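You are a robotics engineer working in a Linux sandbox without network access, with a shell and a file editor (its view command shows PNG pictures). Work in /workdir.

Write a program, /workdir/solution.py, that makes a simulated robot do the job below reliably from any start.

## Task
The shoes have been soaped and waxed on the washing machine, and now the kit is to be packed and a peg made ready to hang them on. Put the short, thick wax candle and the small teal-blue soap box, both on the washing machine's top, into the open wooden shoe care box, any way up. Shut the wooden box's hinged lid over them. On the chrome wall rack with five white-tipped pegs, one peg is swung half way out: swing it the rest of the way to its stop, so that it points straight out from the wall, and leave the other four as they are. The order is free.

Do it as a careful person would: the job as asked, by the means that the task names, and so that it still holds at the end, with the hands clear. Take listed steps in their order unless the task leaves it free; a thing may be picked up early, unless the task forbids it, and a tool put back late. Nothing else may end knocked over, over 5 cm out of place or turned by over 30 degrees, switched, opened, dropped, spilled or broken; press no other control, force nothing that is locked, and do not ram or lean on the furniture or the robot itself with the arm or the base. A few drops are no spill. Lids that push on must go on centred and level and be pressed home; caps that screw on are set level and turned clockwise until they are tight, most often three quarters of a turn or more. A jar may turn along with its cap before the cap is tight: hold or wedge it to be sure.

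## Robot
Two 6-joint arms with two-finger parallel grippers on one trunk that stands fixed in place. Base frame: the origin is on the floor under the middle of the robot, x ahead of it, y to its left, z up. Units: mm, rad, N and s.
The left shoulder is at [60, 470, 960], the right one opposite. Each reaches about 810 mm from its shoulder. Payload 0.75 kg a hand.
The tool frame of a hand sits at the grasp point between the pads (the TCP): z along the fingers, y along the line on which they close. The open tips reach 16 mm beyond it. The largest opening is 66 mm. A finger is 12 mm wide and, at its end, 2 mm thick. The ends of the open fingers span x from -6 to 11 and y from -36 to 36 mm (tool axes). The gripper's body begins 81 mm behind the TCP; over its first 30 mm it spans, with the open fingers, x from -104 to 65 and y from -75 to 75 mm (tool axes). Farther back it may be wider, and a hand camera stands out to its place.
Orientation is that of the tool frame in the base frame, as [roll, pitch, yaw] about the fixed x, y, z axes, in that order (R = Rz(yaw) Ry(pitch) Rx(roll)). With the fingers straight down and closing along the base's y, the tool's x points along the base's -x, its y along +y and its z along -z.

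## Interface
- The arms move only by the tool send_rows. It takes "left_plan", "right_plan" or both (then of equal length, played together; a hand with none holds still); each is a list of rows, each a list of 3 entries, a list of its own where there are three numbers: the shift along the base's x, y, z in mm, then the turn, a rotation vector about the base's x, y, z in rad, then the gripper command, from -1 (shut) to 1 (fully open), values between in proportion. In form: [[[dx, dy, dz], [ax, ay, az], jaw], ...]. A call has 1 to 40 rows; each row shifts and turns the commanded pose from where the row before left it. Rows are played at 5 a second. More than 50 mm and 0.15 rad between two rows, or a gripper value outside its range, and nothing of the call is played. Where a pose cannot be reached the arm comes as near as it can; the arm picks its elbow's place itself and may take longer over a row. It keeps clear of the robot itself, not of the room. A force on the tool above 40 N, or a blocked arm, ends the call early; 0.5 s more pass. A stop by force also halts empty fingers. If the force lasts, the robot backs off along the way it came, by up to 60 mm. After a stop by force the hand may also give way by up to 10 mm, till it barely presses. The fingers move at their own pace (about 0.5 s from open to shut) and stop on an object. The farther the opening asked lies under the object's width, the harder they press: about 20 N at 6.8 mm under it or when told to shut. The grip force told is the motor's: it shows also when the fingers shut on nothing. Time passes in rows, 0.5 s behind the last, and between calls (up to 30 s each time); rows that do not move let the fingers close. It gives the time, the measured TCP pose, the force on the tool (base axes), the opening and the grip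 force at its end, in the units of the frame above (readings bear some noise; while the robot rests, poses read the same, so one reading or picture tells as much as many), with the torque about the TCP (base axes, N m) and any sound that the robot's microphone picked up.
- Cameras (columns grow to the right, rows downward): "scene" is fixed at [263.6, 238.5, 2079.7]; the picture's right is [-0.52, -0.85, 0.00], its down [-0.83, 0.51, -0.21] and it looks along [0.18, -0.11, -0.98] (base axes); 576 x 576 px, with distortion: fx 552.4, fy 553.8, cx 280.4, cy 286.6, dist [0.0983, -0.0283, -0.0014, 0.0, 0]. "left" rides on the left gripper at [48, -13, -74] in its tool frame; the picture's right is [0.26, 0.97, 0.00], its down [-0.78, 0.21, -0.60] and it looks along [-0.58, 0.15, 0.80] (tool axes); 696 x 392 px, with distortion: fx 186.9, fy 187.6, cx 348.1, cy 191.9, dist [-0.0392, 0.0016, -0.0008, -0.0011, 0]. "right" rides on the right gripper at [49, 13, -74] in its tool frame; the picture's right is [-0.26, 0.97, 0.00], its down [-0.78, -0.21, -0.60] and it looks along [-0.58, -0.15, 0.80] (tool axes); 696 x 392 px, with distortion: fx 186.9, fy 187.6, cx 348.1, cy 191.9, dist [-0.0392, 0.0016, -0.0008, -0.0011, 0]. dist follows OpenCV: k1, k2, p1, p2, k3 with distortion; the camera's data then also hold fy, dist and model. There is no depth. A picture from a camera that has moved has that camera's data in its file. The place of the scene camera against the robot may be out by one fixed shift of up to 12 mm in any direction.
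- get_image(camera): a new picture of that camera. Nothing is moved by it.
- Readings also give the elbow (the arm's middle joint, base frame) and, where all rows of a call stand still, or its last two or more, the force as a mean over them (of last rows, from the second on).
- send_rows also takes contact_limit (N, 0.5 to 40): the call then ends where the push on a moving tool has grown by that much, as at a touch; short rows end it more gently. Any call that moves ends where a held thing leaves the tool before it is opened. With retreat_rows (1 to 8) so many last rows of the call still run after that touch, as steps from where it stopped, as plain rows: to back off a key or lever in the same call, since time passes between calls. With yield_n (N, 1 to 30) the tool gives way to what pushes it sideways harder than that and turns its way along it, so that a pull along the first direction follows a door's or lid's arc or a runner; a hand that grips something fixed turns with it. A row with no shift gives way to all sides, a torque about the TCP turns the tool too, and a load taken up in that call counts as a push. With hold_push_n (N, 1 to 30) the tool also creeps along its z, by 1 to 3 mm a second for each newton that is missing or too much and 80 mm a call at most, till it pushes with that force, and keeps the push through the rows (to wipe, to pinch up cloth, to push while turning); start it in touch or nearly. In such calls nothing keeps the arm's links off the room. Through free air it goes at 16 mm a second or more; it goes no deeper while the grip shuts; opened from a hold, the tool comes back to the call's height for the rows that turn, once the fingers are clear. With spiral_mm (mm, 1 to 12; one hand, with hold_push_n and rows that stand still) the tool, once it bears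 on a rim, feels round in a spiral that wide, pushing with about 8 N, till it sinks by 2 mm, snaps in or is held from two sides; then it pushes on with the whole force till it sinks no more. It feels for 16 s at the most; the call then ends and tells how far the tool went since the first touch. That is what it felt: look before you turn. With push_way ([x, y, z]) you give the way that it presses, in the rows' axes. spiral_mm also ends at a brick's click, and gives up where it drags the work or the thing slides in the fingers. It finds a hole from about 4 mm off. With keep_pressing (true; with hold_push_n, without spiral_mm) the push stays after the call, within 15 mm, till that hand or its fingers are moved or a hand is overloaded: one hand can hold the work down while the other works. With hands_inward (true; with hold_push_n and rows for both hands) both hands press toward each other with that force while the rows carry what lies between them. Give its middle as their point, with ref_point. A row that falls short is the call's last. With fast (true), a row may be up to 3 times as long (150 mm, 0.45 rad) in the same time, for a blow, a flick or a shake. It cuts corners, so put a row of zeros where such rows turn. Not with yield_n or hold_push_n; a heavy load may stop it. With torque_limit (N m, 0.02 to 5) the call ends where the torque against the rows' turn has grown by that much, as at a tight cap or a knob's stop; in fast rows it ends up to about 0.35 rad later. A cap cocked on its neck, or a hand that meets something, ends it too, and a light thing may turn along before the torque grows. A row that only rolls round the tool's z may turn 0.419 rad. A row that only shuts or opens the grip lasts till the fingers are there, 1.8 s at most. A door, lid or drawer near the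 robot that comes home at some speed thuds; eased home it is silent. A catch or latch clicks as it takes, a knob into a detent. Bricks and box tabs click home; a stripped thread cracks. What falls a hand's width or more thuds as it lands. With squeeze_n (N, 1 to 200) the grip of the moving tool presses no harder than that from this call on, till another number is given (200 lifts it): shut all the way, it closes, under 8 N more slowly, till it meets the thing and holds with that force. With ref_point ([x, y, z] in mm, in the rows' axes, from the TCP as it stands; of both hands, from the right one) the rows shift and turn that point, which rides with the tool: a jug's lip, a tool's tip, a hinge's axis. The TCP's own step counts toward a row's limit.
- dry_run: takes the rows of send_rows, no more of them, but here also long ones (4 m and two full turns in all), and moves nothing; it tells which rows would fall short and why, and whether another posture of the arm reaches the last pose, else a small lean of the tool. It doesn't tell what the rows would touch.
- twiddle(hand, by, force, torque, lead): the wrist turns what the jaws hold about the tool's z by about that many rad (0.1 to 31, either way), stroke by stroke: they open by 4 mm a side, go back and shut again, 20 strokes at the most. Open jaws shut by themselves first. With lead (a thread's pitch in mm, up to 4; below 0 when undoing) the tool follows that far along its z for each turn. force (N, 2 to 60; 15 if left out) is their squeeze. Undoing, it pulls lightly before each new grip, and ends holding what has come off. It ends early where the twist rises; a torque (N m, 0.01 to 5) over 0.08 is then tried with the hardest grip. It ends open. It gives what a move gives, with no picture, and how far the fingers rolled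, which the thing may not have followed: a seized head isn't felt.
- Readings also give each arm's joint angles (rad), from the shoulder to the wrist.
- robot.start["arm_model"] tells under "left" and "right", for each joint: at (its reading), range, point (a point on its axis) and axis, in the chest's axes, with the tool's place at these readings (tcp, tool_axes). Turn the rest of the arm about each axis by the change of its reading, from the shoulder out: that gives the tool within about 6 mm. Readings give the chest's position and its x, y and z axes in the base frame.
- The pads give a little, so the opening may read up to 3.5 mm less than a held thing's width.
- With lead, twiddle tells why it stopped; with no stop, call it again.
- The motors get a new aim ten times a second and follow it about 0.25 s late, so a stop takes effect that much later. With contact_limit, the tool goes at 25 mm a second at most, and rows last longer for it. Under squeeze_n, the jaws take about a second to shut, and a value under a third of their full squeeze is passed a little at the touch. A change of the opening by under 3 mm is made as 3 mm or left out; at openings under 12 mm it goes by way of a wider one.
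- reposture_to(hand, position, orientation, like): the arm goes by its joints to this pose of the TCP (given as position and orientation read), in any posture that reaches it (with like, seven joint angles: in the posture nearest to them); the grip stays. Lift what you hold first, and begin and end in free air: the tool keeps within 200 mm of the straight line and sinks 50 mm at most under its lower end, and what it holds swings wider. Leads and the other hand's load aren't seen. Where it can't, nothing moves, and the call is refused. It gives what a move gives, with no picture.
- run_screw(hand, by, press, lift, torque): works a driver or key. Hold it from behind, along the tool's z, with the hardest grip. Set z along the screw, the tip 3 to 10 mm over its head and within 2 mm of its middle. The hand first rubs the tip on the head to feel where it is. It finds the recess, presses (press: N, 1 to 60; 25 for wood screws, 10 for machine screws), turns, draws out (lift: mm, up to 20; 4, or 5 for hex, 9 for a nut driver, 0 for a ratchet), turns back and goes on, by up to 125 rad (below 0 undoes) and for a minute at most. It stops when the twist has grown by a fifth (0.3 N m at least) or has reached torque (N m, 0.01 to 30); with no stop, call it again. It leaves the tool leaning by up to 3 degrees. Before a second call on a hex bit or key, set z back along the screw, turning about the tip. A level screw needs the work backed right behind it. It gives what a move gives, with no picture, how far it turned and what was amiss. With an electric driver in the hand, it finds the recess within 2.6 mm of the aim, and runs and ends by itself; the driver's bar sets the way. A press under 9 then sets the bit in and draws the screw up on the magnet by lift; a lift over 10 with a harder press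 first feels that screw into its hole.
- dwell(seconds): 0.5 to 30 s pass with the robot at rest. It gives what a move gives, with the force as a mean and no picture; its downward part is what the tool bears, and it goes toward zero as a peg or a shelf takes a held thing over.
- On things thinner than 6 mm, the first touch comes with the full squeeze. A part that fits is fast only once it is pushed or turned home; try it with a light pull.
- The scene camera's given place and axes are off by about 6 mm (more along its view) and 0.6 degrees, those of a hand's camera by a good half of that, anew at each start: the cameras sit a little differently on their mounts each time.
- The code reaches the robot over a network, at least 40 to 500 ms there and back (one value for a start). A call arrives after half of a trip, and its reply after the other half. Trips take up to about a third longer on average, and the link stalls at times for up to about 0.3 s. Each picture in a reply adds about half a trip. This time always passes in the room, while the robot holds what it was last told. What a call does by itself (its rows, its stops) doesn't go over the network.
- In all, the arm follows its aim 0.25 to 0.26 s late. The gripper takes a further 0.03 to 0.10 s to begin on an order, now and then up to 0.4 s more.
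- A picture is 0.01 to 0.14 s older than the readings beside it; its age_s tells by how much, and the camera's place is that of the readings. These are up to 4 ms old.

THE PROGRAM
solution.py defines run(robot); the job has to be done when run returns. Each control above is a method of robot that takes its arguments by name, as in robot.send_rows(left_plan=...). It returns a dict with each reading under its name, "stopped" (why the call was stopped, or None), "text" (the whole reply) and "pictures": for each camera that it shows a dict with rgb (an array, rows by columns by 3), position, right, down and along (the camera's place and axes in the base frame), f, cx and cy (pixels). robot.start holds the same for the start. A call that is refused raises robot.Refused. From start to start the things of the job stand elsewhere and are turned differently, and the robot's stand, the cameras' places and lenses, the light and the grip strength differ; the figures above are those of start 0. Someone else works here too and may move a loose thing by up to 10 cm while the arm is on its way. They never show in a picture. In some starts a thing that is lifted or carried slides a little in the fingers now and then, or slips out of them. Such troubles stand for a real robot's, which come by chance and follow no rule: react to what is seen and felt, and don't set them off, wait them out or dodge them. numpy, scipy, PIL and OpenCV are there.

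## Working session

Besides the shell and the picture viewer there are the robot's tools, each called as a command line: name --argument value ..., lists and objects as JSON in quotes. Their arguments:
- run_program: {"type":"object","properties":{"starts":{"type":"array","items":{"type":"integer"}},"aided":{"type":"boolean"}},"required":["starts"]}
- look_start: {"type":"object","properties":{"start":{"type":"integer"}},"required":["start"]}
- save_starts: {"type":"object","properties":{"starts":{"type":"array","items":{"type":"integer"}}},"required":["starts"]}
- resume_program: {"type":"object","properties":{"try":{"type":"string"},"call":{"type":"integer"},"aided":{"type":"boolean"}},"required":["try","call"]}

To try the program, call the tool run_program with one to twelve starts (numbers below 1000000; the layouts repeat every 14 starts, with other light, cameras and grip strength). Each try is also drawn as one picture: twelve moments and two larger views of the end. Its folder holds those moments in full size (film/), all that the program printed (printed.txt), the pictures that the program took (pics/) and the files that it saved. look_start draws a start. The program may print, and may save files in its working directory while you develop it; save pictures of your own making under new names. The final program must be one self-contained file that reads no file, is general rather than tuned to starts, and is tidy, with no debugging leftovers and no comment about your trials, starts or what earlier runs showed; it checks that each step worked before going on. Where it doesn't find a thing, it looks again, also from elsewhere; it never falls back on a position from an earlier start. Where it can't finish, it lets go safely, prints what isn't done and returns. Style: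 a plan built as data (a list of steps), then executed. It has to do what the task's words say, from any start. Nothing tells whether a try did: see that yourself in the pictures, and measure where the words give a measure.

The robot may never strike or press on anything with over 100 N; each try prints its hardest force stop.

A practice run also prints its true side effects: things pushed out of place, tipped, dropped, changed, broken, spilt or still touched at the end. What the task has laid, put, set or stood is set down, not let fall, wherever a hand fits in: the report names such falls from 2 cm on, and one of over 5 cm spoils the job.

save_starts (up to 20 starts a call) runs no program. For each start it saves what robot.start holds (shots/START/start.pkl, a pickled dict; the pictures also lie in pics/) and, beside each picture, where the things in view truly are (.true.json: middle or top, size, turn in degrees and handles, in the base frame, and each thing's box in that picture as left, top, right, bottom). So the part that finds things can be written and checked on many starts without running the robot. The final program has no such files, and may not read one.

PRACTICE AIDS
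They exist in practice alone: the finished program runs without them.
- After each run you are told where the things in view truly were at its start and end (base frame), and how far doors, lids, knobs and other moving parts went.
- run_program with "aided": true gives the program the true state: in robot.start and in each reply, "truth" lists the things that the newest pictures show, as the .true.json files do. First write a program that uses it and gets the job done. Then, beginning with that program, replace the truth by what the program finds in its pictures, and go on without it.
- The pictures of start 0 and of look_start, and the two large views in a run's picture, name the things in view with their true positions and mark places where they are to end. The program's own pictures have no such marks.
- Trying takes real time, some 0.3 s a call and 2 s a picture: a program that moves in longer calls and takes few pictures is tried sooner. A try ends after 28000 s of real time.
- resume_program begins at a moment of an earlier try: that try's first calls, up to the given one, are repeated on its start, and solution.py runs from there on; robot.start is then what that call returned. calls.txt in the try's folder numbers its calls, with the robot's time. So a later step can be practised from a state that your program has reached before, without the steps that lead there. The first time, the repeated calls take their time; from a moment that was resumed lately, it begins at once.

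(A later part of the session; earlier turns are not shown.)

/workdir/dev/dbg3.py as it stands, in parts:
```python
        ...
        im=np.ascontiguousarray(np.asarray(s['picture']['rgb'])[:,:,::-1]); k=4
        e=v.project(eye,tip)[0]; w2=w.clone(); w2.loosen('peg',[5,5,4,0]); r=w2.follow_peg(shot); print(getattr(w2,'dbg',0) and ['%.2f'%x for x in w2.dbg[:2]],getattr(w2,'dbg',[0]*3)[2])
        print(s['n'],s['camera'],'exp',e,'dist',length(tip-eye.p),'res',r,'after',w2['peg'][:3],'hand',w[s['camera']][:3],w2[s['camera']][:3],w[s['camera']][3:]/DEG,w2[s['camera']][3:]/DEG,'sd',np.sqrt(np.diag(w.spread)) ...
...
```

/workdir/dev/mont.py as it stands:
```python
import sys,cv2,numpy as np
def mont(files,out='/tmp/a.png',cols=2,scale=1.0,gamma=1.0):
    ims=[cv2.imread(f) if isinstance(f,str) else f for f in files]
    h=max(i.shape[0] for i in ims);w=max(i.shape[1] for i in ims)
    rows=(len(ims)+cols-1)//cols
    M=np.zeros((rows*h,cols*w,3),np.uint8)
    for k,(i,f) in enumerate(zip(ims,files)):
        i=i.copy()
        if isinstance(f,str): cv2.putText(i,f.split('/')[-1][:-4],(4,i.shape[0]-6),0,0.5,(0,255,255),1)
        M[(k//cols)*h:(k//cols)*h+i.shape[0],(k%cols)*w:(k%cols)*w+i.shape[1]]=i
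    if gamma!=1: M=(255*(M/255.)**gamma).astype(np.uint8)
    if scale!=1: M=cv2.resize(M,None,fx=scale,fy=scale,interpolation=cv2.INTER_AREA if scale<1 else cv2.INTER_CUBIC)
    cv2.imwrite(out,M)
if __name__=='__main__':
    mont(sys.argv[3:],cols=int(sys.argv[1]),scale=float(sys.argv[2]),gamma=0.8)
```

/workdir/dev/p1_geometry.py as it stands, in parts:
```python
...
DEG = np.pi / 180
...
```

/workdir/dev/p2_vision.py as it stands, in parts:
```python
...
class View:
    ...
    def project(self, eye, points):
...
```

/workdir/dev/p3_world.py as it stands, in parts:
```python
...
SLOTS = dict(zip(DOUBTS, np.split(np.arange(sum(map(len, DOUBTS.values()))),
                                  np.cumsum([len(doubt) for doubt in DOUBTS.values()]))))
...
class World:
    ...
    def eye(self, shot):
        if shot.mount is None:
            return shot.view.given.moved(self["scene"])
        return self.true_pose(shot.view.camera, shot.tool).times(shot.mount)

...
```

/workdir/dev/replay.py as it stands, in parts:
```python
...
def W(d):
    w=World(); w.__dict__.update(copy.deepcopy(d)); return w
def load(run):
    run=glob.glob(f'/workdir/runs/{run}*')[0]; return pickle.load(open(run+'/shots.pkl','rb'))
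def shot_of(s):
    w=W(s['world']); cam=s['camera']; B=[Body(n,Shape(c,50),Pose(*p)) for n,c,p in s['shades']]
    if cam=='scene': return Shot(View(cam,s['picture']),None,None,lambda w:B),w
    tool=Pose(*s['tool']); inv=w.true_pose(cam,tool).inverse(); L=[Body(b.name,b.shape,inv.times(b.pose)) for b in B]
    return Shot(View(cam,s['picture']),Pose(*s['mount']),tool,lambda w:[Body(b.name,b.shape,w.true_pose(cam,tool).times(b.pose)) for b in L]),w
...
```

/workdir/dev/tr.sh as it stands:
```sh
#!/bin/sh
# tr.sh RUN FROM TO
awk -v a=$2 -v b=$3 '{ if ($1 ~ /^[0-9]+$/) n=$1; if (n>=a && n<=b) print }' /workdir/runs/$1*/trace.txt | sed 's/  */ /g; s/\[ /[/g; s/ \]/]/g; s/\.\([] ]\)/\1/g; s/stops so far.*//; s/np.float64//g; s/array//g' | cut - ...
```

View /workdir/runs/007_start3/film.png

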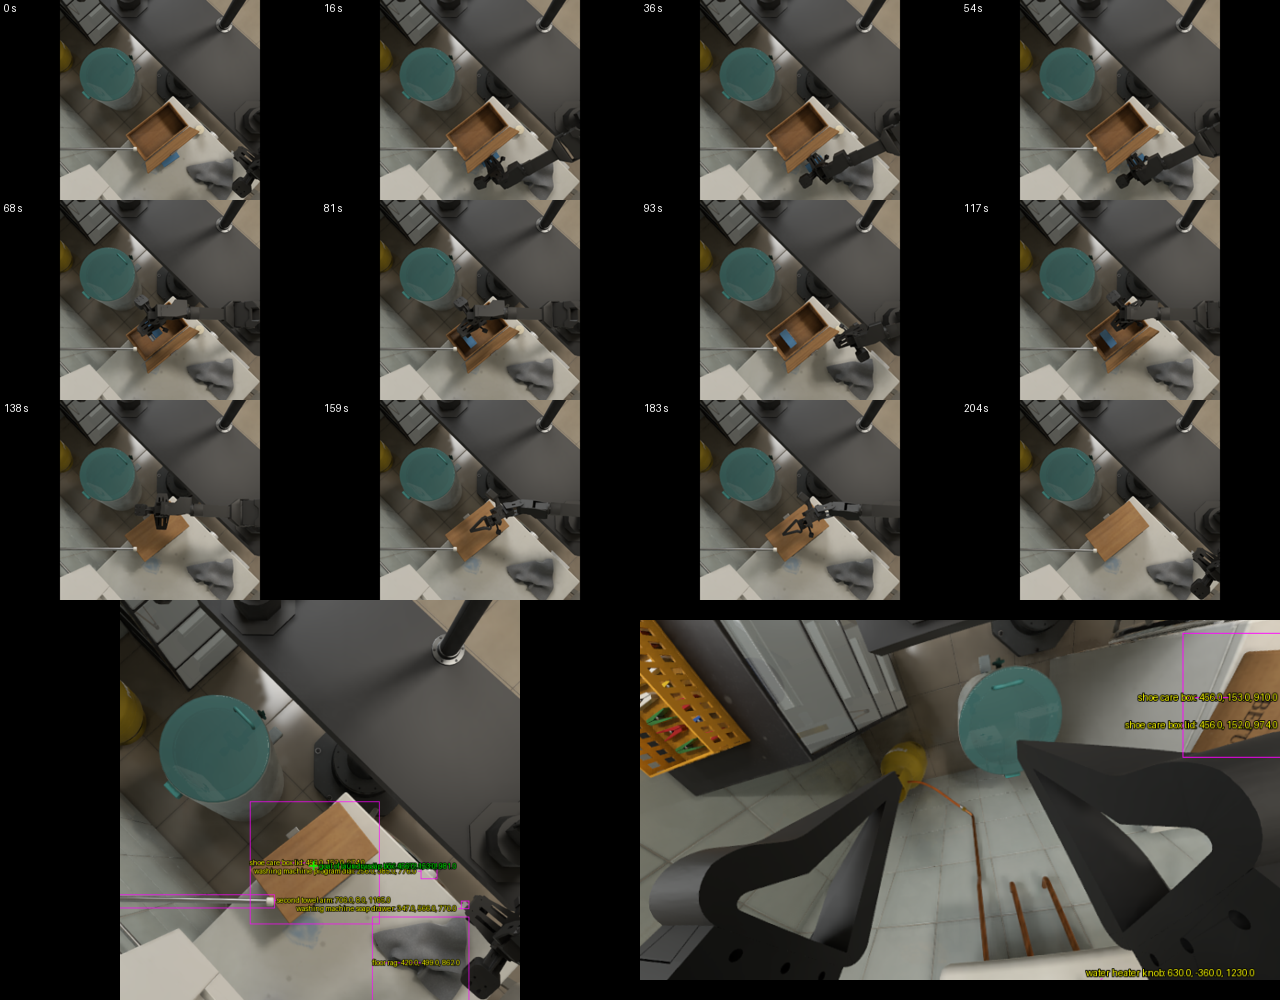

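```bash
cd /workdir/dev; sed -i "s/w2.loosen('peg',\[5,5,4,0\]); //; s/; print(getattr(w2,'dbg',0).*//" dbg3.py; python3 dbg3.py 007_start3 7 110 112 113 116 124
```

```text
7 left exp [-1000. -1000.] dist 1322.84006905094 res None after [0. 0. 0.] hand [-1.1 -0.6 -0.7] [-1.1 -0.6 -0.7] [1.7 0.5 2.6] [1.7 0.5 2.6] sd [50. 50. 50.  0.]
110 left exp [291.1 245.8] dist 393.02860339654205 res [ 557.   139.9 1174.8] after [ 557.5  140.1 1175.3] hand [-0. -0. -0.] [0.3 0.3 0.4] [ 2.  -0.7  1.5] [ 1.5 -1.4  2.5] sd [4.4 4.  4.2 0. ]
112 scene exp [215.  425.2] dist 904.9846430707458 res [ 560.4  144.4 1176.2] after [ 559.9  143.7 1176.2] hand [13.4  7.   7.5] [13.1  6.2  7.5] [-0.  -0.1 -0.1] [-0.  -0.1 -0.1] sd [4.4 4.  4.2 0. ]
113 left exp [347.6 102.9] dist 170.0015698201276 res [ 557.7  140.8 1181.9] after [ 557.3  140.1 1178.4] hand [0.2 0.2 0.3] [ 0.4  0.6 -0.8] [1.3 0.  2.7] [1.3 0.4 2.9] sd [4.4 4.  4.2 0. ]
116 left exp [358.8 123. ] dist 114.7784494758162 res None after [ 558.   141.6 1180.9] hand [ 0.5  0.8 -0.8] [ 0.5  0.8 -0.8] [1.3 0.6 2.9] [1.3 0.6 2.9] sd [5.9 4.6 4.2 0. ]
124 left exp [355.  102.9] dist 166.5982206106736 res [ 555.6  141.5 1196.7] after [ 556.9  139.5 1181.8] hand [ 0.2  0.3 -0.3] [ 0.6  1.1 -0.8] [1.1 0.5 2.5] [1.1 0.7 2.8] sd [5.9 4.6 4.2 0. ]
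```

View /tmp/a.png

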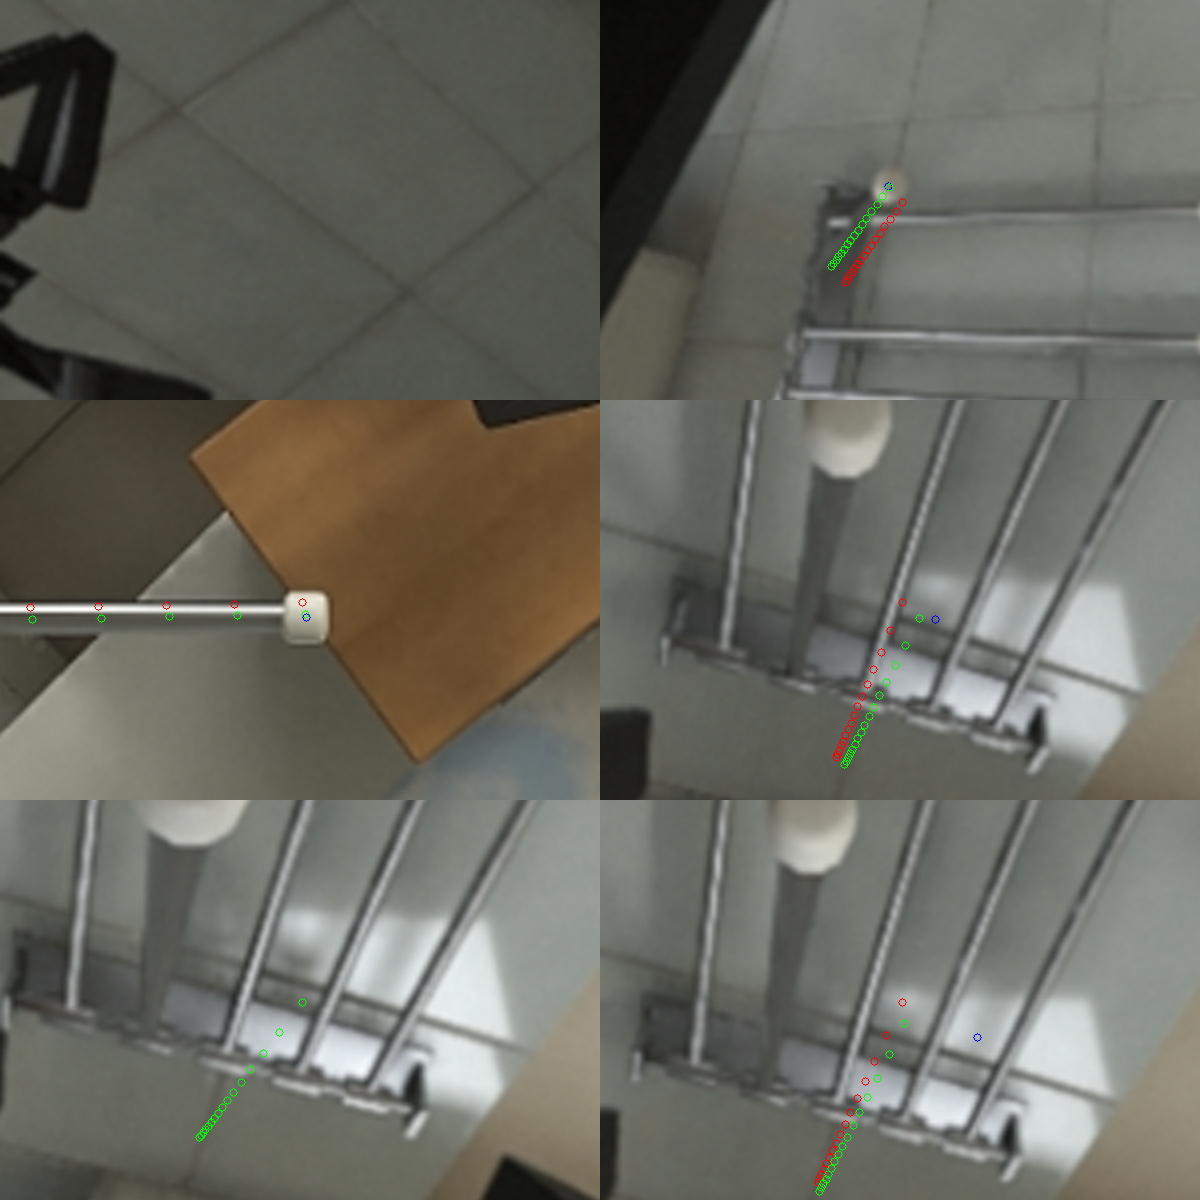

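```bash
cd /workdir/dev; cat > dbg5.py <<'E'
from replay import *
from scipy.optimize import least_squares
S={s['n']:s for s in load('007_start3')}
piv=np.array([810,-100,1165.]); tip=piv+[-247.5,247.5,0]
obs={113:((847-600,432-400),(797-600,672-400),(347.6,102.9)),116:((192,785-800),(150,1030-800),(358.8,123.)),124:((813-600,828-800),(768-600,1085-800),(355,102.9))}
def res(x,ns):
    r=[]
    for n in ns:
        t,p,e=obs[n]; shot,w=shot_of(S[n]); w.state[SLOTS['left']]=x
        px=np.array([t,p])/4+np.array(e)-[75,50]
        r+=list((shot.view.project(w.eye(shot),np.array([tip,piv]))-px).ravel())
    return np.r_[r,x/np.array([8,8,8,.1,.1,.1])]
for ns in([113],[116],[113,116,124]):
    f=least_squares(res,np.zeros(6),args=(ns,),x_scale=[1,1,1,.01,.01,.01]); print(ns,f.x[:3],f.x[3:]/DEG,f.fun[:-6])
for n,s in S.items():
    if 'after' in s and s['camera']=='left': w=W(s['after']); R=s['tool'][1]; print(n,w['left'][:3],w['left'][3:]/DEG,'tool',w['left'][3:]@R/DEG,'z',(100*R[:,2]).round(0),'x',(100*R[:,0]).round(0))
print(S[113]['tool'])
E
python3 dbg5.py; ./tr.sh 007_start0 70 120 | grep -v creep; ./tr.sh 007_start4 0 135 | grep -v creep
```

```text
[113] [-3.4 -9.3  3.2] [-0.7 -1.9 -2. ] [ 0.   0.1  0.  -0.1]
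[116] [-4.2 -9.5  3.5] [-1.2 -1.3 -2.1] [ 0.   0.1  0.  -0. ]
[113, 116, 124] [-10.1  -7.4   2.3] [-0.2 -2.4 -1.7] [-0.  -0.  -0.1  0.  -0.1  0.5 -0.3  0.4  0.2 -0.6  0.3 -0.1]
1 [-1.6 -0.3 -1.5] [3.2 0.6 2.3] tool [-3.2  0.6 -2.3] z [  -0.    0. -100.] x [-100.   -0.    0.]
3 [-2.  -0.6 -1.7] [3.1 0.6 2.6] tool [-3.1  0.5 -2.6] z [  -0.    0. -100.] x [-100.   -0.    0.]
5 [-1.5 -0.8 -0.9] [1.8 0.5 2.7] tool [-2.2  1.6 -1.9] z [ 36. -23. -90.] x [-72.  54. -43.]
7 [-1.5 -0.8 -0.9] [0.8 0.3 2.3] tool [-1.9 -0.1 -1.5] z [ 47. -46. -75.] x [-80.  14. -59.]
9 [-2.1 -1.1 -3.6] [3.1 2.2 1. ] tool [-2.6  2.2 -2.1] z [ -7. -42. -91.] x [-97.  22.  -3.]
12 [-2.  -1.6 -3.7] [3.5 1.7 1. ] tool [-3.1  1.8 -1.8] z [ -4. -44. -89.] x [-98.  21.  -5.]
15 [-1.7 -1.3 -3.5] [3.5 1.5 1. ] tool [-3.2  1.6 -1.8] z [ -6. -45. -89.] x [-98.  21.  -4.]
20 [-0.9 -0.4 -3.2] [3.2 1.5 1.7] tool [-2.7  0.9 -2.5] z [-13. -48. -87.] x [-98.  21.   3.]
23 [-0.   0.2 -1.5] [2.1 0.9 1.8] tool [-2.2  1.1 -1.6] z [ 14. -19. -97.] x [-96.  22. -19.]
26 [-0.1 -0.4 -1.7] [2.3 0.4 1.6] tool [-2.5  0.7 -1.2] z [ 20. -18. -96.] x [-95.  20. -23.]
29 [-0.2 -0.4 -1.7] [2.6 0.2 1.6] tool [-2.8  0.4 -1.2] z [ 16. -18. -97.] x [-97.  17. -19.]
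32 [-0.1 -0.3 -1.5] [2.3 0.2 1.6] tool [-2.5  0.4 -1.2] z [ 15. -18. -97.] x [-97.  16. -18.]
36 [-0.1 -0.3 -3. ] [ 2.5 -0.1  1.4] tool [-2.7  0.2 -1.1] z [ 11. -17. -98.] x [-97.  18. -14.]
39 [-0.1  0.  -1.3] [2.8 0.1 1.7] tool [-2.8  0.4 -1.8] z [ -1. -15. -99.] x [-98.  21.  -2.]
41 [-0.  -0.1 -1.2] [ 2.6 -0.4  1.6] tool [-2.6 -0.  -1.7] z [ -4. -15. -99.] x [-97.  23.   1.]
44 [-0.1 -0.1 -1.1] [ 2.5 -0.9  1.6] tool [-2.7 -0.6 -1.5] z [ -1. -15. -99.] x [-98.  22.  -2.]
49 [ 0.1 -0.2 -0. ] [ 2.7 -0.7  1.5] tool [-2.8 -0.3 -1.5] z [ -4. -14. -99.] x [-98.  21.   0.]
55 [-0.1 -1.7  1. ] [ 1.7 -0.8  2.7] tool [-0.4  2.4 -2.2] z [ 27.   1. -96.] x [15. 99.  6.]
64 [-0.4 -0.7  0.9] [ 1.2 -1.4  2.3] tool [-1.  2. -2.] z [ 26.   7. -96.] x [13. 99. 11.]
65 [-0.5 -0.7  0.9] [ 1.2 -1.6  2.3] tool [-1.2  2.  -2. ] z [ 26.   7. -96.] x [13. 99. 11.]
69 [ 0.2  1.9 -1.2] [3.6 0.5 2.8] tool [-1.  -3.1 -3.3] z [-13. -15. -98.] x [-28. -94.  18.]
72 [-0.3  1.2 -1.3] [3.3 0.5 2.5] tool [-0.9 -3.1 -2.6] z [ -2. -23. -97.] x [-30. -93.  23.]
76 [-0.3  0.9 -2.6] [2.5 0.6 2.5] tool [-0.8 -2.3 -2.6] z [ -4. -22. -97.] x [-30. -93.  22.]
79 [-0.3  0.6 -1.6] [2.7 0.6 2.4] tool [-0.8 -2.5 -2.5] z [ -4. -21. -98.] x [-29. -93.  21.]
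86 [ 0.  -1.7  1.3] [ 3.1 -0.6  2.7] tool [-0.2  3.  -2.8] z [  -3.   -2. -100.] x [15. 99. -2.]
91 [-0.7 -0.8 -0.6] [ 3.1 -1.1  2.3] tool [-0.7  3.2 -2.4] z [  -4.   -3. -100.] x [17. 98. -4.]
(array([ 466.2,  152.1, 1178. ]), array([[ 0.3, -0. ,  0.9],
       [ 0.9,  0. , -0.3],
       [-0. ,  1. ,  0. ]]))
78 t123 l shut_lid<_attempt2 6 [353 310 1049] lag [-1.2 -0.5 -15.3] [0.8 1.8 -0] F [-0 -1 -10] w 0.0 
79 t125 l set_opening<shut_lid 2 [353 310 1050] lag [-0.4 -0.2 -6.4] [0.3 0.7 -0] F [5 -2 -4] w 65.5 
80 t127 l travel<lookouts 7 [326 348 1210] lag [6.3 -1.8 -5.4] [0.1 0.9 -0.1] F [-0 -1 -10] w 65.5 
 find_lid (True, (1.0))
82 t132 l travel<take_peg 18 [503 265 1181] lag [-4.4 -0.6 10.7] [0.4 -0 1.5] F [1 0 6] w 65.5 
 follow_peg [560.4 193.1 1170.2]
 follow_peg [550.5 182.5 1156.8]
 see_peg (([559.9, 192.3, 1170]), (-45.0), 45.0)
85 t135 l take_peg<swing_peg 5 [541 223 1164] lag [-1 2.3 -5.6] [0.4 1.1 1.1] F [-15 7 -3] w 65.5 
86 t136 l settle<take_peg 2 [542 220 1170] lag [-0.2 -1.1 0.1] [-0.1 0.4 0.4] F [-15 4 -3] w 65.5 
 follow_peg [555 186.4 1158.5]
88 t138 l take_peg<swing_peg 5 [577 175 1171] lag [0.5 0 0.8] [-0.2 0.1 -0] F [-15 8 -5] w 65.5 
89 t140 l set_opening<take_peg 2 [581 175 1161] lag [4.2 0.2 -9.5] [1.1 0.3 0.2] F [-6 6 -1] w 9.5 
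90 t144 l carry_peg<g 20 [491 -47 1160] lag [10.3 2.7 -9.5] [0.4 0.8 0.9] F [-14 18 -1] w 9.8 
 carry_peg (True, ([455.8, -79.6, 1169.8]), (3.4))
108 t166 l set_opening<swing_peg 2 [494 -73 1160] lag [-0.1 0.1 -0.4] [0.1 0.3 -0] F [-4 4 -1] w 65.5 
109 t168 l swing_peg<_attempt2 8 [459 27 1155] lag [1.8 -3.8 -6.6] [0.5 0.7 0.2] F [14 -13 2] w 65.5 
 follow_peg [459.2 -80.8 1171]
 follow_peg [451.5 -83.8 1156.8]
 see_peg (([455.2, -81.6, 1170.9]), (4.9), 95.0)
112 t173 l travel<park 17 [299 475 1168] lag [-1.1 4.3 10.7] [-2.4 1.9 -1.3] F [0 -1 -11] w 65.5 
0 LOOK scene top859 lid100 box+0.89[15.5 9.6] soap+0.89[16.8 9.4] candle+0.77[15.1 9.3] cpu2
1 LOOK left top853 lid100 box+0.86[2 4.5] soap+0.83[1.2 1.8] candle+0.80[-0.6 1.5] cpu2
2 LOOK scene top853 lid100 box+0.88[1.6 3] soap+0.89[2 2.1] candle+0.78[0.2 1.7] cpu2
3 LOOK left top852 lid100 box+0.85[0.6 3.5] soap+0.83[0.4 1.1] candle+0.81[-1.4 1.2] cpu2
4 t5 l travel<lookouts 8 [322 348 1207] lag [3.1 -1.5 -7.4] [0.8 1.6 0.4] F [3 -0 -6] w 66.0 
5 LOOK left top851 lid100 box+0.90[4.2 -0.5] soap+0.89[2.7 0.8] candle-0.00[0.1 -0.4] cpu2
6 t7 l travel<lookouts 6 [302 258 1238] lag [1.9 -1.8 -1] [1 -0.5 0.4] F [6 -3 6] w 66.0 
7 LOOK left top850 lid100 box+0.94[2.5 -0] soap+0.93[1 0.3] candle-0.00[-0.6 -0.1] cpu2
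8 t10 l set_opening<travel 2 [302 257 1239] lag [0.6 -1.2 -0.2] [0.3 -0.2 0] F [5 -3 7] w 59.1 
9 t12 l travel<pick 10 [398 369 974] lag [-4.2 1.4 7.7] [-0.2 -1.1 0.2] F [1 -1 6] w 59.1 
10 LOOK left top849 lid100 box+0.92[0.8 2.4] soap+0.80[-1.5 2.3] candle-0.00[-1.2 0.7] cpu4
11 t14 l settle<pick 2 [400 370 965] lag [-0.1 -0.5 -0.7] [-0.1 0.1 0.7] F [-1 -2 5] w 59.1 
12 t15 l pick<pack 4 [400 353 931] lag [0.4 2.1 -0.5] [-0.1 -0 0.3] F [1 2 6] w 59.1 
13 LOOK left top848 lid100 box+0.93[0.4 1.8] soap+0.94[-2.2 2.5] candle-0.00[-1.3 0.8] cpu4
14 t17 l pick<pack 6 [400 332 897] lag [0.2 1.1 0.3] [0 -0.1 0.4] F [3 1 7] w 59.1 
15 LOOK left top848 lid100 box+0.92[0 1.2] soap+0.80[-2.4 2.1] candle-0.00[-1.4 0.8] cpu4
16 t19 l set_opening<pick 2 [400 331 897] lag [0.4 0.1 0] [-0.2 -0.2 -0.1] F [1 2 9] w 52.9 
TROUBLE in pack ('soap',)
17 t20 l set_opening<recover 2 [400 331 897] lag [0.1 0.1 -0.3] [-0.2 -0.2 -0.2] F [1 0 5] w 66.0 
18 t22 l withdraw<recover 5 [395 360 933] lag [-3.8 -1.4 -15.7] [0 2.1 -0.3] F [1 -1 -8] w 66.0 
19 LOOK left top847 lid100 box+0.94[-0.3 2.4] soap+0.85[-2.2 2] candle-0.00[-1.4 1.1] cpu4
20 t24 l set_opening<travel 2 [395 359 935] lag [-1.5 -0.7 -6.6] [0 1.1 -0.2] F [-1 -2 -8] w 59.1 
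21 t25 l travel<pick 3 [398 365 962] lag [-0.9 0.4 -7.7] [0.1 1.1 -0.2] F [1 0 -8] w 59.1 
22 LOOK left top847 lid100 box+0.92[-0.3 2.9] soap+0.82[-1.8 2.1] candle-0.00[-1.4 1.1] cpu4
23 t26 l settle<pick 2 [401 364 970] lag [1 -0.1 -0.3] [0.1 0 0.1] F [0 -1 -9] w 59.1 
24 t28 l pick<pack 4 [402 349 949] lag [2 1.3 15.5] [0 -2.2 0.1] F [1 1 6] w 59.1 
25 LOOK left top847 lid100 box+0.93[-0.4 2.4] soap+0.83[-2 2] candle-0.00[-1.4 1.1] cpu4
26 t29 l settle<pick 3 [400 348 935] lag [0.6 -0.2 0.7] [-0.1 -0.1 0.1] F [2 1 7] w 59.1 
27 t31 l pick<pack 6 [400 332 897] lag [0.3 0.4 -0.3] [-0.2 -0 0] F [3 1 6] w 59.1 
28 LOOK left top847 lid100 box+0.90[-0.7 1] soap+0.85[-2.5 1.3] candle-0.00[-1.5 1] cpu4
29 t33 l set_opening<pick 2 [400 331 897] lag [0.1 -0.8 -0.2] [-0.2 -0 0.1] F [1 2 9] w 50.1 
TROUBLE in pack ('soap',)
30 t34 l set_opening<recover 2 [400 331 896] lag [-0.2 -0.8 -0.6] [-0.2 -0 0.1] F [1 1 4] w 66.0 
31 t36 l withdraw<recover 5 [396 353 935] lag [-3.4 -2.6 -15.8] [0.3 2.3 -0.2] F [0 -2 -10] w 66.0 
32 LOOK left top846 lid100 box+0.93[-1 1.7] soap+0.82[-2.4 2] candle-0.00[-1.5 1.1] cpu4
33 t37 l set_opening<travel 2 [396 353 937] lag [-1 -1.1 -6.3] [0.2 1 -0.2] F [-0 -2 -8] w 59.1 
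34 t38 l travel<pick 3 [398 364 963] lag [-1.1 -0.7 -7.7] [0 1.4 -0.1] F [1 -2 -9] w 59.1 
35 LOOK left top846 lid100 box+0.93[-0.8 2.4] soap+0.82[-2.3 2.5] candle-0.00[-1.5 1.2] cpu5
36 t40 l settle<pick 2 [400 365 970] lag [0.3 -0.1 -0.2] [-0 0.2 -0.1] F [3 -1 -7] w 59.1 
37 t41 l pick<pack 4 [402 351 948] lag [2.3 2.4 13.9] [-0.2 -2.4 0.1] F [1 1 7] w 59.1 
38 LOOK left top846 lid100 box+0.91[-1 2.1] soap+0.83[-2.3 2.2] candle-0.00[-1.5 1.2] cpu5
39 t43 l settle<pick 3 [400 347 934] lag [0.1 -0.7 0] [0 -0.3 0.2] F [1 1 6] w 59.1 
40 t45 l pick<pack 6 [400 332 898] lag [0.7 -0.1 0.6] [0.1 -0.2 0.3] F [2 1 7] w 59.1 
41 LOOK left top846 lid100 box+0.90[-1 0.6] soap+0.81[-2.7 1.8] candle-0.00[-1.5 1.1] cpu5
42 t46 l set_opening<pick 2 [400 333 898] lag [0.3 0.6 0.8] [-0.1 -0 -0.1] F [-0 4 8] w 49.0 
43 t48 l pick<pack 8 [396 362 953] lag [-3.2 -1.8 -17.1] [0.1 2.5 -0.5] F [1 -1 -12] w 42.1 
44 t54 l travel<stow 18 [504 193 1039] lag [-0.9 2 -1.1] [2 0.9 -0.3] F [-16 11 -9] w 42.1 
45 LOOK scene top846 lid100 box+0.91[0.4 1.8] candle+0.78[-0.7 -0.2] cpu6
46 LOOK left top847 lid100 box+0.80[0 -0.9] candle-0.39[-1 -1.7] cpu6
47 t55 l settle<stow 2 [506 190 1041] lag [0.7 -0.2 -1.3] [0.4 -0.1 -0] F [-14 10 -8] w 42.1 
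48 t57 l stow<pack 7 [531 179 953] lag [-0.3 -2.3 6.6] [-0.3 -0.9 -0.2] F [2 -1 4] w 42.1 
49 t58 l settle<stow 2 [532 182 943] lag [0.5 0.8 -2.3] [-0.2 0.2 0.3] F [-8 5 -2] w 42.1 
50 t60 l set_down<stow 6 [543 178 910] lag [0.6 -0.2 2.8] [-0.4 0.1 0.3] F [1 -3 8] w 42.1 
51 t62 l set_opening<set_down 2 [543 178 909] lag [0.5 0.1 1.1] [-0.3 0.2 0.3] F [-11 7 0] w 55.0 
52 t64 l stow<pack 9 [510 190 1020] lag [4.7 0.2 -22.1] [1.1 2.1 0.4] F [2 -0 -8] w 55.0 
53 LOOK left top848 lid100 box+0.82[0.3 -1.6] soap+0.78[-1.4 -1] candle-0.46[-0.9 -2] cpu6
54 LOOK left top848 lid100 box+0.81[0.5 -1.7] soap+0.78[-1.4 -1.1] candle-0.46[-0.8 -2] cpu6
55 LOOK scene top848 lid100 box+0.91[0.4 -0.8] soap-0.83[-1.4 -0.8] candle+0.79[-0.5 -2.7] cpu7
56 t66 l set_opening<travel 2 [509 189 1022] lag [1.8 -1.2 -8.2] [0.5 0.9 0.1] F [-1 2 -8] w 66.0 
57 t71 l travel<pick 22 [301 301 974] lag [1.2 0.5 8.5] [1 3.5 0.6] F [12 -8 2] w 66.0 
58 LOOK left top848 lid100 box+0.88[-0.3 -0.9] soap-0.00[-1.6 -0.7] candle+0.88[0.1 -0.6] cpu7
59 t73 l settle<pick 3 [299 303 967] lag [-0.6 -0.3 0.9] [0 0.1 -0.4] F [11 -8 2] w 66.0 
60 t75 l pick<pack 5 [299 303 936] lag [-1.6 -0.7 9.8] [-0.8 -1.2 -0.5] F [1 -0 7] w 66.0 
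61 LOOK left top848 lid100 box+0.92[-0.5 -1.5] soap-0.00[-1.6 -0.8] candle+0.68[0.3 -0.6] cpu7
62 t76 l settle<pick 2 [299 303 925] lag [-1.4 -0.2 -0.5] [-0.4 -0.1 -0.3] F [-3 1 4] w 66.0 
63 t78 l pick<pack 6 [302 303 887] lag [1.8 -0.5 0.5] [0 0.1 0.3] F [0 -0 6] w 66.0 
64 LOOK left top848 lid100 box+0.93[-0.8 -1.9] soap-0.00[-1.6 -0.9] candle-0.51[0.2 -0.7] cpu7
65 t79 l set_opening<pick 2 [302 304 885] lag [1.1 0.3 -0.9] [0.2 -0.1 0.3] F [1 2 7] w 42.3 
66 t82 l pick<pack 8 [298 306 954] lag [-2.6 2.4 -11.9] [1.2 1.6 0.2] F [2 -1 -9] w 42.3 
67 t89 l travel<stow 28 [465 215 1040] lag [-0.2 -1.4 -1.2] [1.7 1.1 -0.4] F [-19 12 -10] w 42.3 
68 LOOK scene top848 lid100 box+0.90[-0.2 -1.3] soap+0.64[-0.3 1] cpu8
69 LOOK left top848 lid100 box+0.90[-0.5 -1.7] soap+0.94[-2.1 -1] cpu8
70 t92 l stow<pack 8 [467 216 939] lag [1.3 -0.8 -1.4] [0.8 0.9 0.2] F [6 -5 4] w 42.3 
71 t94 l set_down<stow 6 [466 216 904] lag [0.4 -0.2 4.3] [0.2 0.2 -0.1] F [2 -1 5] w 42.3 
72 t95 l set_opening<set_down 2 [466 216 904] lag [0.6 -0.2 3.8] [0.2 0.1 -0.1] F [3 -2 6] w 55.2 
73 t97 l stow<pack 9 [467 216 1024] lag [1.1 -0.6 -16.2] [1.5 1.9 0] F [-2 -0 -8] w 55.2 
74 LOOK left top848 lid100 box+0.92[-0.3 -2.1] soap+0.93[-2.6 -1.4] candle+0.89[-0.2 -2.3] cpu9
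75 t99 l set_opening<travel 2 [467 216 1024] lag [0.6 -0.4 -7.2] [0.7 0.9 0] F [0 -1 -7] w 0.0 
76 t105 l travel<shut_lid 23 [395 30 1116] lag [0.6 2.4 6.4] [0.2 2.2 -0.3] F [-15 21 -12] w 0.0 
77 t106 l settle<shut_lid 2 [398 22 1090] lag [4.1 -5.7 -19.3] [1.7 1.2 -0.4] F [20 -26 13] w 0.0 
78 t107 l settle<shut_lid 3 [395 27 1109] lag [1 -0.7 -1] [-0 0 0.4] F [-1 1 -8] w 0.0 
79 t112 l shut_lid<_attempt2 23 [462 245 1024] lag [-5.6 2.8 26.5] [-2 -2.6 0.1] F [1 -2 6] w 0.0 
96 t131 l shut_lid<_attempt2 6 [454 251 1040] lag [0.9 -1.3 -24.2] [1.1 2.3 -0] F [2 0 -9] w 0.0 
97 t132 l set_opening<shut_lid 2 [454 252 1042] lag [0.8 0.2 -10] [0.7 1 0] F [8 -4 -2] w 66.0 
98 t135 l travel<lookouts 8 [325 347 1218] lag [4.8 -3 3.4] [-0.4 -0.4 -0.1] F [9 -4 10] w 66.0 
 find_lid (True, (1.1))
100 t139 l travel<take_peg 17 [469 157 1175] lag [-1.3 4 7] [0.1 0.3 -0.8] F [0 -1 6] w 66.0 
 follow_peg [560.2 144 1168]
 follow_peg [555.6 135.5 1166.7]
 see_peg (([560 , 142.2, 1165.1]), (-44.5), 45.0)
103 t142 l take_peg<swing_peg 5 [517 136 1162] lag [-4.5 -0.7 -2.7] [0.7 0.7 -0.9] F [-11 9 -3] w 66.0 
104 t143 l settle<take_peg 2 [521 135 1164] lag [-0.5 -1.6 -1.1] [0 0.2 -0.5] F [-10 10 -2] w 66.0 
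 follow_peg [556.4 137.1 1166.9]
106 t144 l take_peg<swing_peg 5 [572 120 1165] lag [0.8 1.1 -1] [0 -0 0.3] F [-12 10 -3] w 66.0 
107 t146 l set_opening<take_peg 2 [573 119 1165] lag [0.7 0.1 -0.6] [0.7 -0.2 -0] F [-14 10 -0] w 9.9 
108 t151 l carry_peg<g 20 [481 -100 1165] lag [4.9 1.5 -1.1] [-0.1 -0.4 0.6] F [-10 16 1] w 9.4 
 carry_peg (True, ([457.2, -128 , 1166.5]), (3.4))
126 t170 l set_opening<swing_peg 2 [482 -129 1166] lag [-0.3 -0.5 0.4] [0.1 -0.1 -0.2] F [-3 4 -0] w 65.8 
127 t173 l swing_peg<_attempt2 8 [394 -71 1158] lag [2.1 -4.5 -7.9] [0.8 0.3 -0.3] F [10 -19 1] w 65.8 
 follow_peg [459.5 -130.7 1167.7]
 follow_peg [450.8 -135.8 1165.8]
 see_peg (([458.1, -131.9, 1164.2]), (4.9), 95.0)
130 t179 l travel<park 23 [304 477 1177] lag [3.2 7.1 18.9] [2.3 1.2 0.9] F [11 -2 7] w 65.8 
```

```bash
cd /workdir/dev; ./tr.sh 007_start0 100 107; ./tr.sh 007_start4 119 125;  ./tr.sh 007_start4 90 95; ./tr.sh 007_start0 8 78 | grep -v -e settle -e travel| cut -c1-140; python3 replay.py 007_start4 41 46 ; cp /tmp/a.png /tmp/b.png; python3 replay.py 007_start3 15 20 32 55; python3 -c "
import cv2,numpy as np
cv2.imwrite('/tmp/a.png',np.vstack([cv2.imread('/tmp/b.png'),cv2.imread('/tmp/a.png')]))"
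```

```text
100 t156 l creep<carry_peg 2 [492 -63 1160] lag [10.7 4.8 -9.4] [0.6 0.7 0.9] F [-9 13 -0] w 9.5 
101 t157 l creep<carry_peg 2 [492 -64 1160] lag [10.7 5.4 -9.5] [0.5 0.7 1] F [-13 18 1] w 9.5 
102 t158 l creep<carry_peg 2 [492 -67 1160] lag [11.1 4.7 -9.5] [0.5 0.7 1] F [-13 19 0] w 9.5 
103 t159 l creep<carry_peg 2 [492 -69 1160] lag [10.9 4.9 -9.4] [0.6 0.7 1.2] F [-13 19 0] w 9.5 
104 t161 l creep<carry_peg 2 [492 -71 1160] lag [10.7 4.9 -9.6] [0.5 0.8 1.2] F [-15 17 -1] w 9.5 
105 t162 l creep<carry_peg 2 [492 -71 1160] lag [10.9 6.2 -9.4] [0.5 0.8 1.2] F [-13 18 0] w 9.5 
106 t163 l creep<carry_peg 2 [493 -72 1160] lag [11 7 -9.5] [0.5 0.8 1.3] F [-19 26 -0] w 9.5 
107 t164 l creep<carry_peg 2 [494 -73 1160] lag [11.8 7.9 -9.7] [0.6 0.8 1.1] F [2 1 1] w 9.8 stopped in row 2 (left hand): the force on the tool passed its limit at 40 N (the readings are f
 carry_peg (True, ([455.8, -79.6, 1169.8]), (3.4))
119 t162 l creep<carry_peg 2 [482 -120 1166] lag [5 1.9 -0.8] [0 -0.5 0.4] F [-7 11 2] w 9.4 
120 t163 l creep<carry_peg 2 [482 -122 1165] lag [5.1 2.3 -1] [-0.1 -0.5 0.4] F [-8 19 0] w 9.4 
121 t164 l creep<carry_peg 2 [482 -123 1166] lag [5 3.3 -0.9] [0.2 -0.3 0.4] F [-10 21 -0] w 9.4 
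122 t166 l creep<carry_peg 2 [482 -124 1166] lag [5.1 3.6 -0.9] [0.1 -0.4 0.5] F [-8 21 0] w 9.4 
123 t167 l creep<carry_peg 2 [482 -126 1166] lag [5.2 4.1 -0.8] [0.2 -0.4 0.5] F [-9 21 -1] w 9.4 
124 t168 l creep<carry_peg 2 [482 -128 1166] lag [5.2 3.8 -0.7] [0.2 -0.4 0.6] F [-10 22 0] w 9.4 
125 t169 l creep<carry_peg 2 [483 -129 1166] lag [5.5 4.7 -0.6] [0.6 -0.4 1.3] F [-3 -0 0] w 9.4 stopped in row 2 (left hand): the force on the tool passed its limit at 40 N (the readings ar
 carry_peg (True, ([457.2, -128 , 1166.5]), (3.4))
90 t124 l creep<shut_lid 2 [463 246 1002] lag [-4.5 3.8 26.7] [-1.7 -2.4 0] F [2 -1 7] w 0.0 
91 t125 l creep<shut_lid 2 [463 246 999] lag [-4.9 4.1 25.6] [-1.7 -2.4 0.4] F [3 -1 7] w 0.0 
92 t126 l creep<shut_lid 2 [463 246 998] lag [-4.6 4.1 26.3] [-1.7 -2.4 0.4] F [2 -0 7] w 0.0 
93 t127 l creep<shut_lid 2 [462 246 995] lag [-5.1 4.1 25.8] [-1.7 -2.4 0.4] F [4 -1 8] w 0.0 
94 t128 l creep<shut_lid 2 [463 246 995] lag [-4.8 4.1 27.6] [-1.7 -2.4 0.4] F [4 -2 14] w 0.0 
95 t129 l creep<shut_lid 2 [463 246 995] lag [-4.6 4.1 29.6] [-1.7 -2.6 0.4] F [5 -3 18] w 0.0 
9 LOOK left top847 lid100 box+0.90[-2.6 1.7] soap+0.86[-2.9 2.7] candle-0.00[-2.1 3.7] cpu3
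11 t16 l pick<pack 4 [400 397 936] lag [2.9 -0.8 2.1] [0.3 -0.2 0.4] F [2 1 8] w 66.0 
12 LOOK left top847 lid100 box+0.79[-2.7 1.2] soap+0.89[-1.5 1.7] candle-0.00[-2.1 3.5] cpu3
14 t19 l pick<pack 6 [404 385 896] lag [-0.6 1.1 0.1] [0.1 0 0] F [3 1 7] w 66.0 
15 LOOK left top848 lid100 box+0.92[-2.4 0.5] soap+0.87[-3.3 1.8] candle-0.00[-2.1 3.5] cpu3
16 t21 l set_opening<pick 2 [404 385 895] lag [-0.5 -0.3 -0.2] [-0.3 -0.2 -0.4] F [0 2 8] w 46.8 
17 t23 l pick<pack 8 [387 408 955] lag [-4.5 -1.9 -17] [-0.2 2.5 -0.6] F [0 -2 -14] w 41.8 
20 LOOK scene top848 lid100 box+0.91[-1.3 1.8] candle-0.00[-2.5 2.9] cpu4
21 LOOK left top848 lid100 box+0.89[0.8 -1.1] candle-0.00[-1.8 1.9] cpu4
24 t35 l stow<pack 8 [493 260 957] lag [-3.9 5.2 5.1] [-0.4 -0.6 0.3] F [18 -9 2] w 41.0 
27 t40 l set_down<stow 7 [499 251 919] lag [2.8 -2.4 6.6] [-0.4 -0.7 -0.1] F [4 -1 6] w 41.0 
28 t41 l set_opening<set_down 2 [499 251 918] lag [2.8 -2 6.1] [-0.1 -0.7 -0.3] F [-1 1 3] w 55.0 
29 t44 l stow<pack 10 [499 254 1041] lag [2.4 -3.9 -10.6] [0.7 0.9 -0.1] F [-9 4 -10] w 55.0 
30 LOOK left top849 lid100 box+0.90[-1 -1.6] soap+0.94[-1.4 -0.7] candle-0.00[-2.3 1.8] cpu4
31 LOOK left top849 lid100 box+0.89[-1 -1.7] soap+0.94[-1.5 -0.8] candle-0.00[-2.3 1.7] cpu4
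32 LOOK scene top849 lid100 box+0.91[-1.1 -0.8] soap+0.85[-2.4 -0.5] candle-0.00[-2.3 1.7] cpu5
35 LOOK left top848 lid100 box+0.97[-0.4 0.6] soap+0.62[-0.4 -1.7] candle-0.00[-2.1 1.9] cpu5
37 LOOK left top849 lid100 box+0.91[-0.6 -0.6] soap+0.95[-0.6 -1.9] candle-0.00[-2.1 1.8] cpu5
39 LOOK left top849 lid100 box+0.93[1.2 -1.2] soap+0.66[0.6 -2.1] candle+0.70[-7.2 -0.5] cpu5
41 LOOK left top849 lid100 box+0.96[1.5 -1.5] soap-0.00[1 -2.5] candle+0.92[-2.6 0.4] cpu5
43 t65 l pick<pack 5 [302 390 932] lag [0.6 -0.6 4] [-0.4 -1.1 0] F [1 -2 8] w 66.0 
44 LOOK left top849 lid100 box+0.95[1.4 -1.7] soap-0.00[0.9 -2.4] candle+0.91[-3.3 0.6] cpu5
45 t68 l pick<pack 6 [309 388 893] lag [1 -0.8 2.9] [-0.2 -0.6 0.3] F [3 -1 8] w 66.0 
47 LOOK left top849 lid100 box+0.95[1.3 -2.7] soap-0.00[0.8 -2.8] candle+0.88[-2.9 0.6] cpu6
48 t71 l set_opening<pick 2 [308 388 888] lag [0.3 -0.4 -1.2] [0.1 -0 -0] F [1 -0 6] w 42.5 
49 t73 l pick<pack 8 [289 396 955] lag [-5.1 4.4 -12.3] [0.9 2 -0.1] F [1 -2 -10] w 42.5 
51 LOOK scene top849 lid101 box+0.92[0.2 -0.8] soap-0.00[0.9 -2.3] cpu8
52 LOOK left top849 lid101 box+0.83[-0.7 -1] soap+0.92[-1.1 -3.4] cpu8
53 t83 l stow<pack 7 [412 279 942] lag [0.3 -1.5 5.6] [0.3 0.1 -0.2] F [2 -3 6] w 42.5 
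55 t86 l set_down<stow 6 [412 284 899] lag [0 -2 2.5] [-0.1 -0.4 -0] F [4 -6 14] w 42.5 
56 t87 l set_opening<set_down 2 [413 285 896] lag [0.5 -0.7 -0.4] [-0 -0.3 0.4] F [1 -2 6] w 55.5 
57 t90 l stow<pack 9 [412 270 1016] lag [1.3 1.1 -19.8] [1.5 1.3 0.5] F [-2 2 -9] w 55.5 
58 LOOK left top849 lid100 box+0.92[-1.2 -2.9] soap+0.92[-1.6 -3.3] candle+0.93[-0.7 -3.8] cpu8
63 t105 l shut_lid<_attempt2 22 [358 306 1015] lag [-2.8 3.5 16.3] [-0.6 -1.2 -0.7] F [11 -7 6] w 0.0 
64 t106 l creep<shut_lid 2 [358 307 1013] lag [-2.4 4 16.7] [-0.9 -1.5 -0.3] F [10 -8 6] w 0.0 
65 t108 l creep<shut_lid 2 [358 307 1011] lag [-2.6 4.1 16.6] [-0.9 -1.6 -0.3] F [11 -7 6] w 0.0 
66 t109 l creep<shut_lid 2 [358 307 1010] lag [-2.5 4.1 17.7] [-0.9 -1.7 -0.2] F [9 -7 7] w 0.0 
67 t110 l creep<shut_lid 2 [357 307 1008] lag [-3.2 4.5 17.7] [-0.8 -1.6 -0.2] F [11 -6 5] w 0.0 
68 t111 l creep<shut_lid 2 [357 308 1005] lag [-3.7 4.9 17.4] [-0.8 -1.6 -0.3] F [10 -7 5] w 0.0 
69 t112 l creep<shut_lid 2 [358 307 1005] lag [-2.9 4.4 18.6] [-1 -1.9 -0.3] F [8 -4 6] w 0.0 
70 t113 l creep<shut_lid 2 [357 308 1002] lag [-3.2 4.7 18.3] [-1 -2 -0.2] F [8 -5 6] w 0.0 
71 t114 l creep<shut_lid 2 [357 308 1001] lag [-3.7 4.9 18.6] [-1 -1.9 -0.3] F [9 -5 6] w 0.0 
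72 t116 l creep<shut_lid 2 [357 308 1000] lag [-3.6 5.3 19.6] [-1.1 -2 -0.1] F [7 -4 6] w 0.0 
73 t117 l creep<shut_lid 2 [357 308 998] lag [-3.7 5.2 19.8] [-1.1 -2.2 -0.1] F [6 -4 6] w 0.0 
74 t118 l creep<shut_lid 2 [357 308 996] lag [-3.9 5.6 20.3] [-1 -2.2 -0.1] F [6 -4 8] w 0.0 
75 t119 l creep<shut_lid 2 [357 308 995] lag [-3.7 5.3 21.1] [-1.1 -2.3 -0.1] F [6 -2 6] w 0.0 
76 t120 l creep<shut_lid 2 [357 308 994] lag [-3.7 5.5 22.4] [-1.3 -2.3 -0.1] F [1 -0 6] w 0.0 
77 t121 l creep<shut_lid 2 [357 308 994] lag [-3.6 5.6 24.4] [-1.3 -2.3 -0.1] F [7 -4 14] w 0.0 
78 t123 l shut_lid<_attempt2 6 [353 310 1049] lag [-1.2 -0.5 -15.3] [0.8 1.8 -0] F [-0 -1 -10] w 0.0 
```

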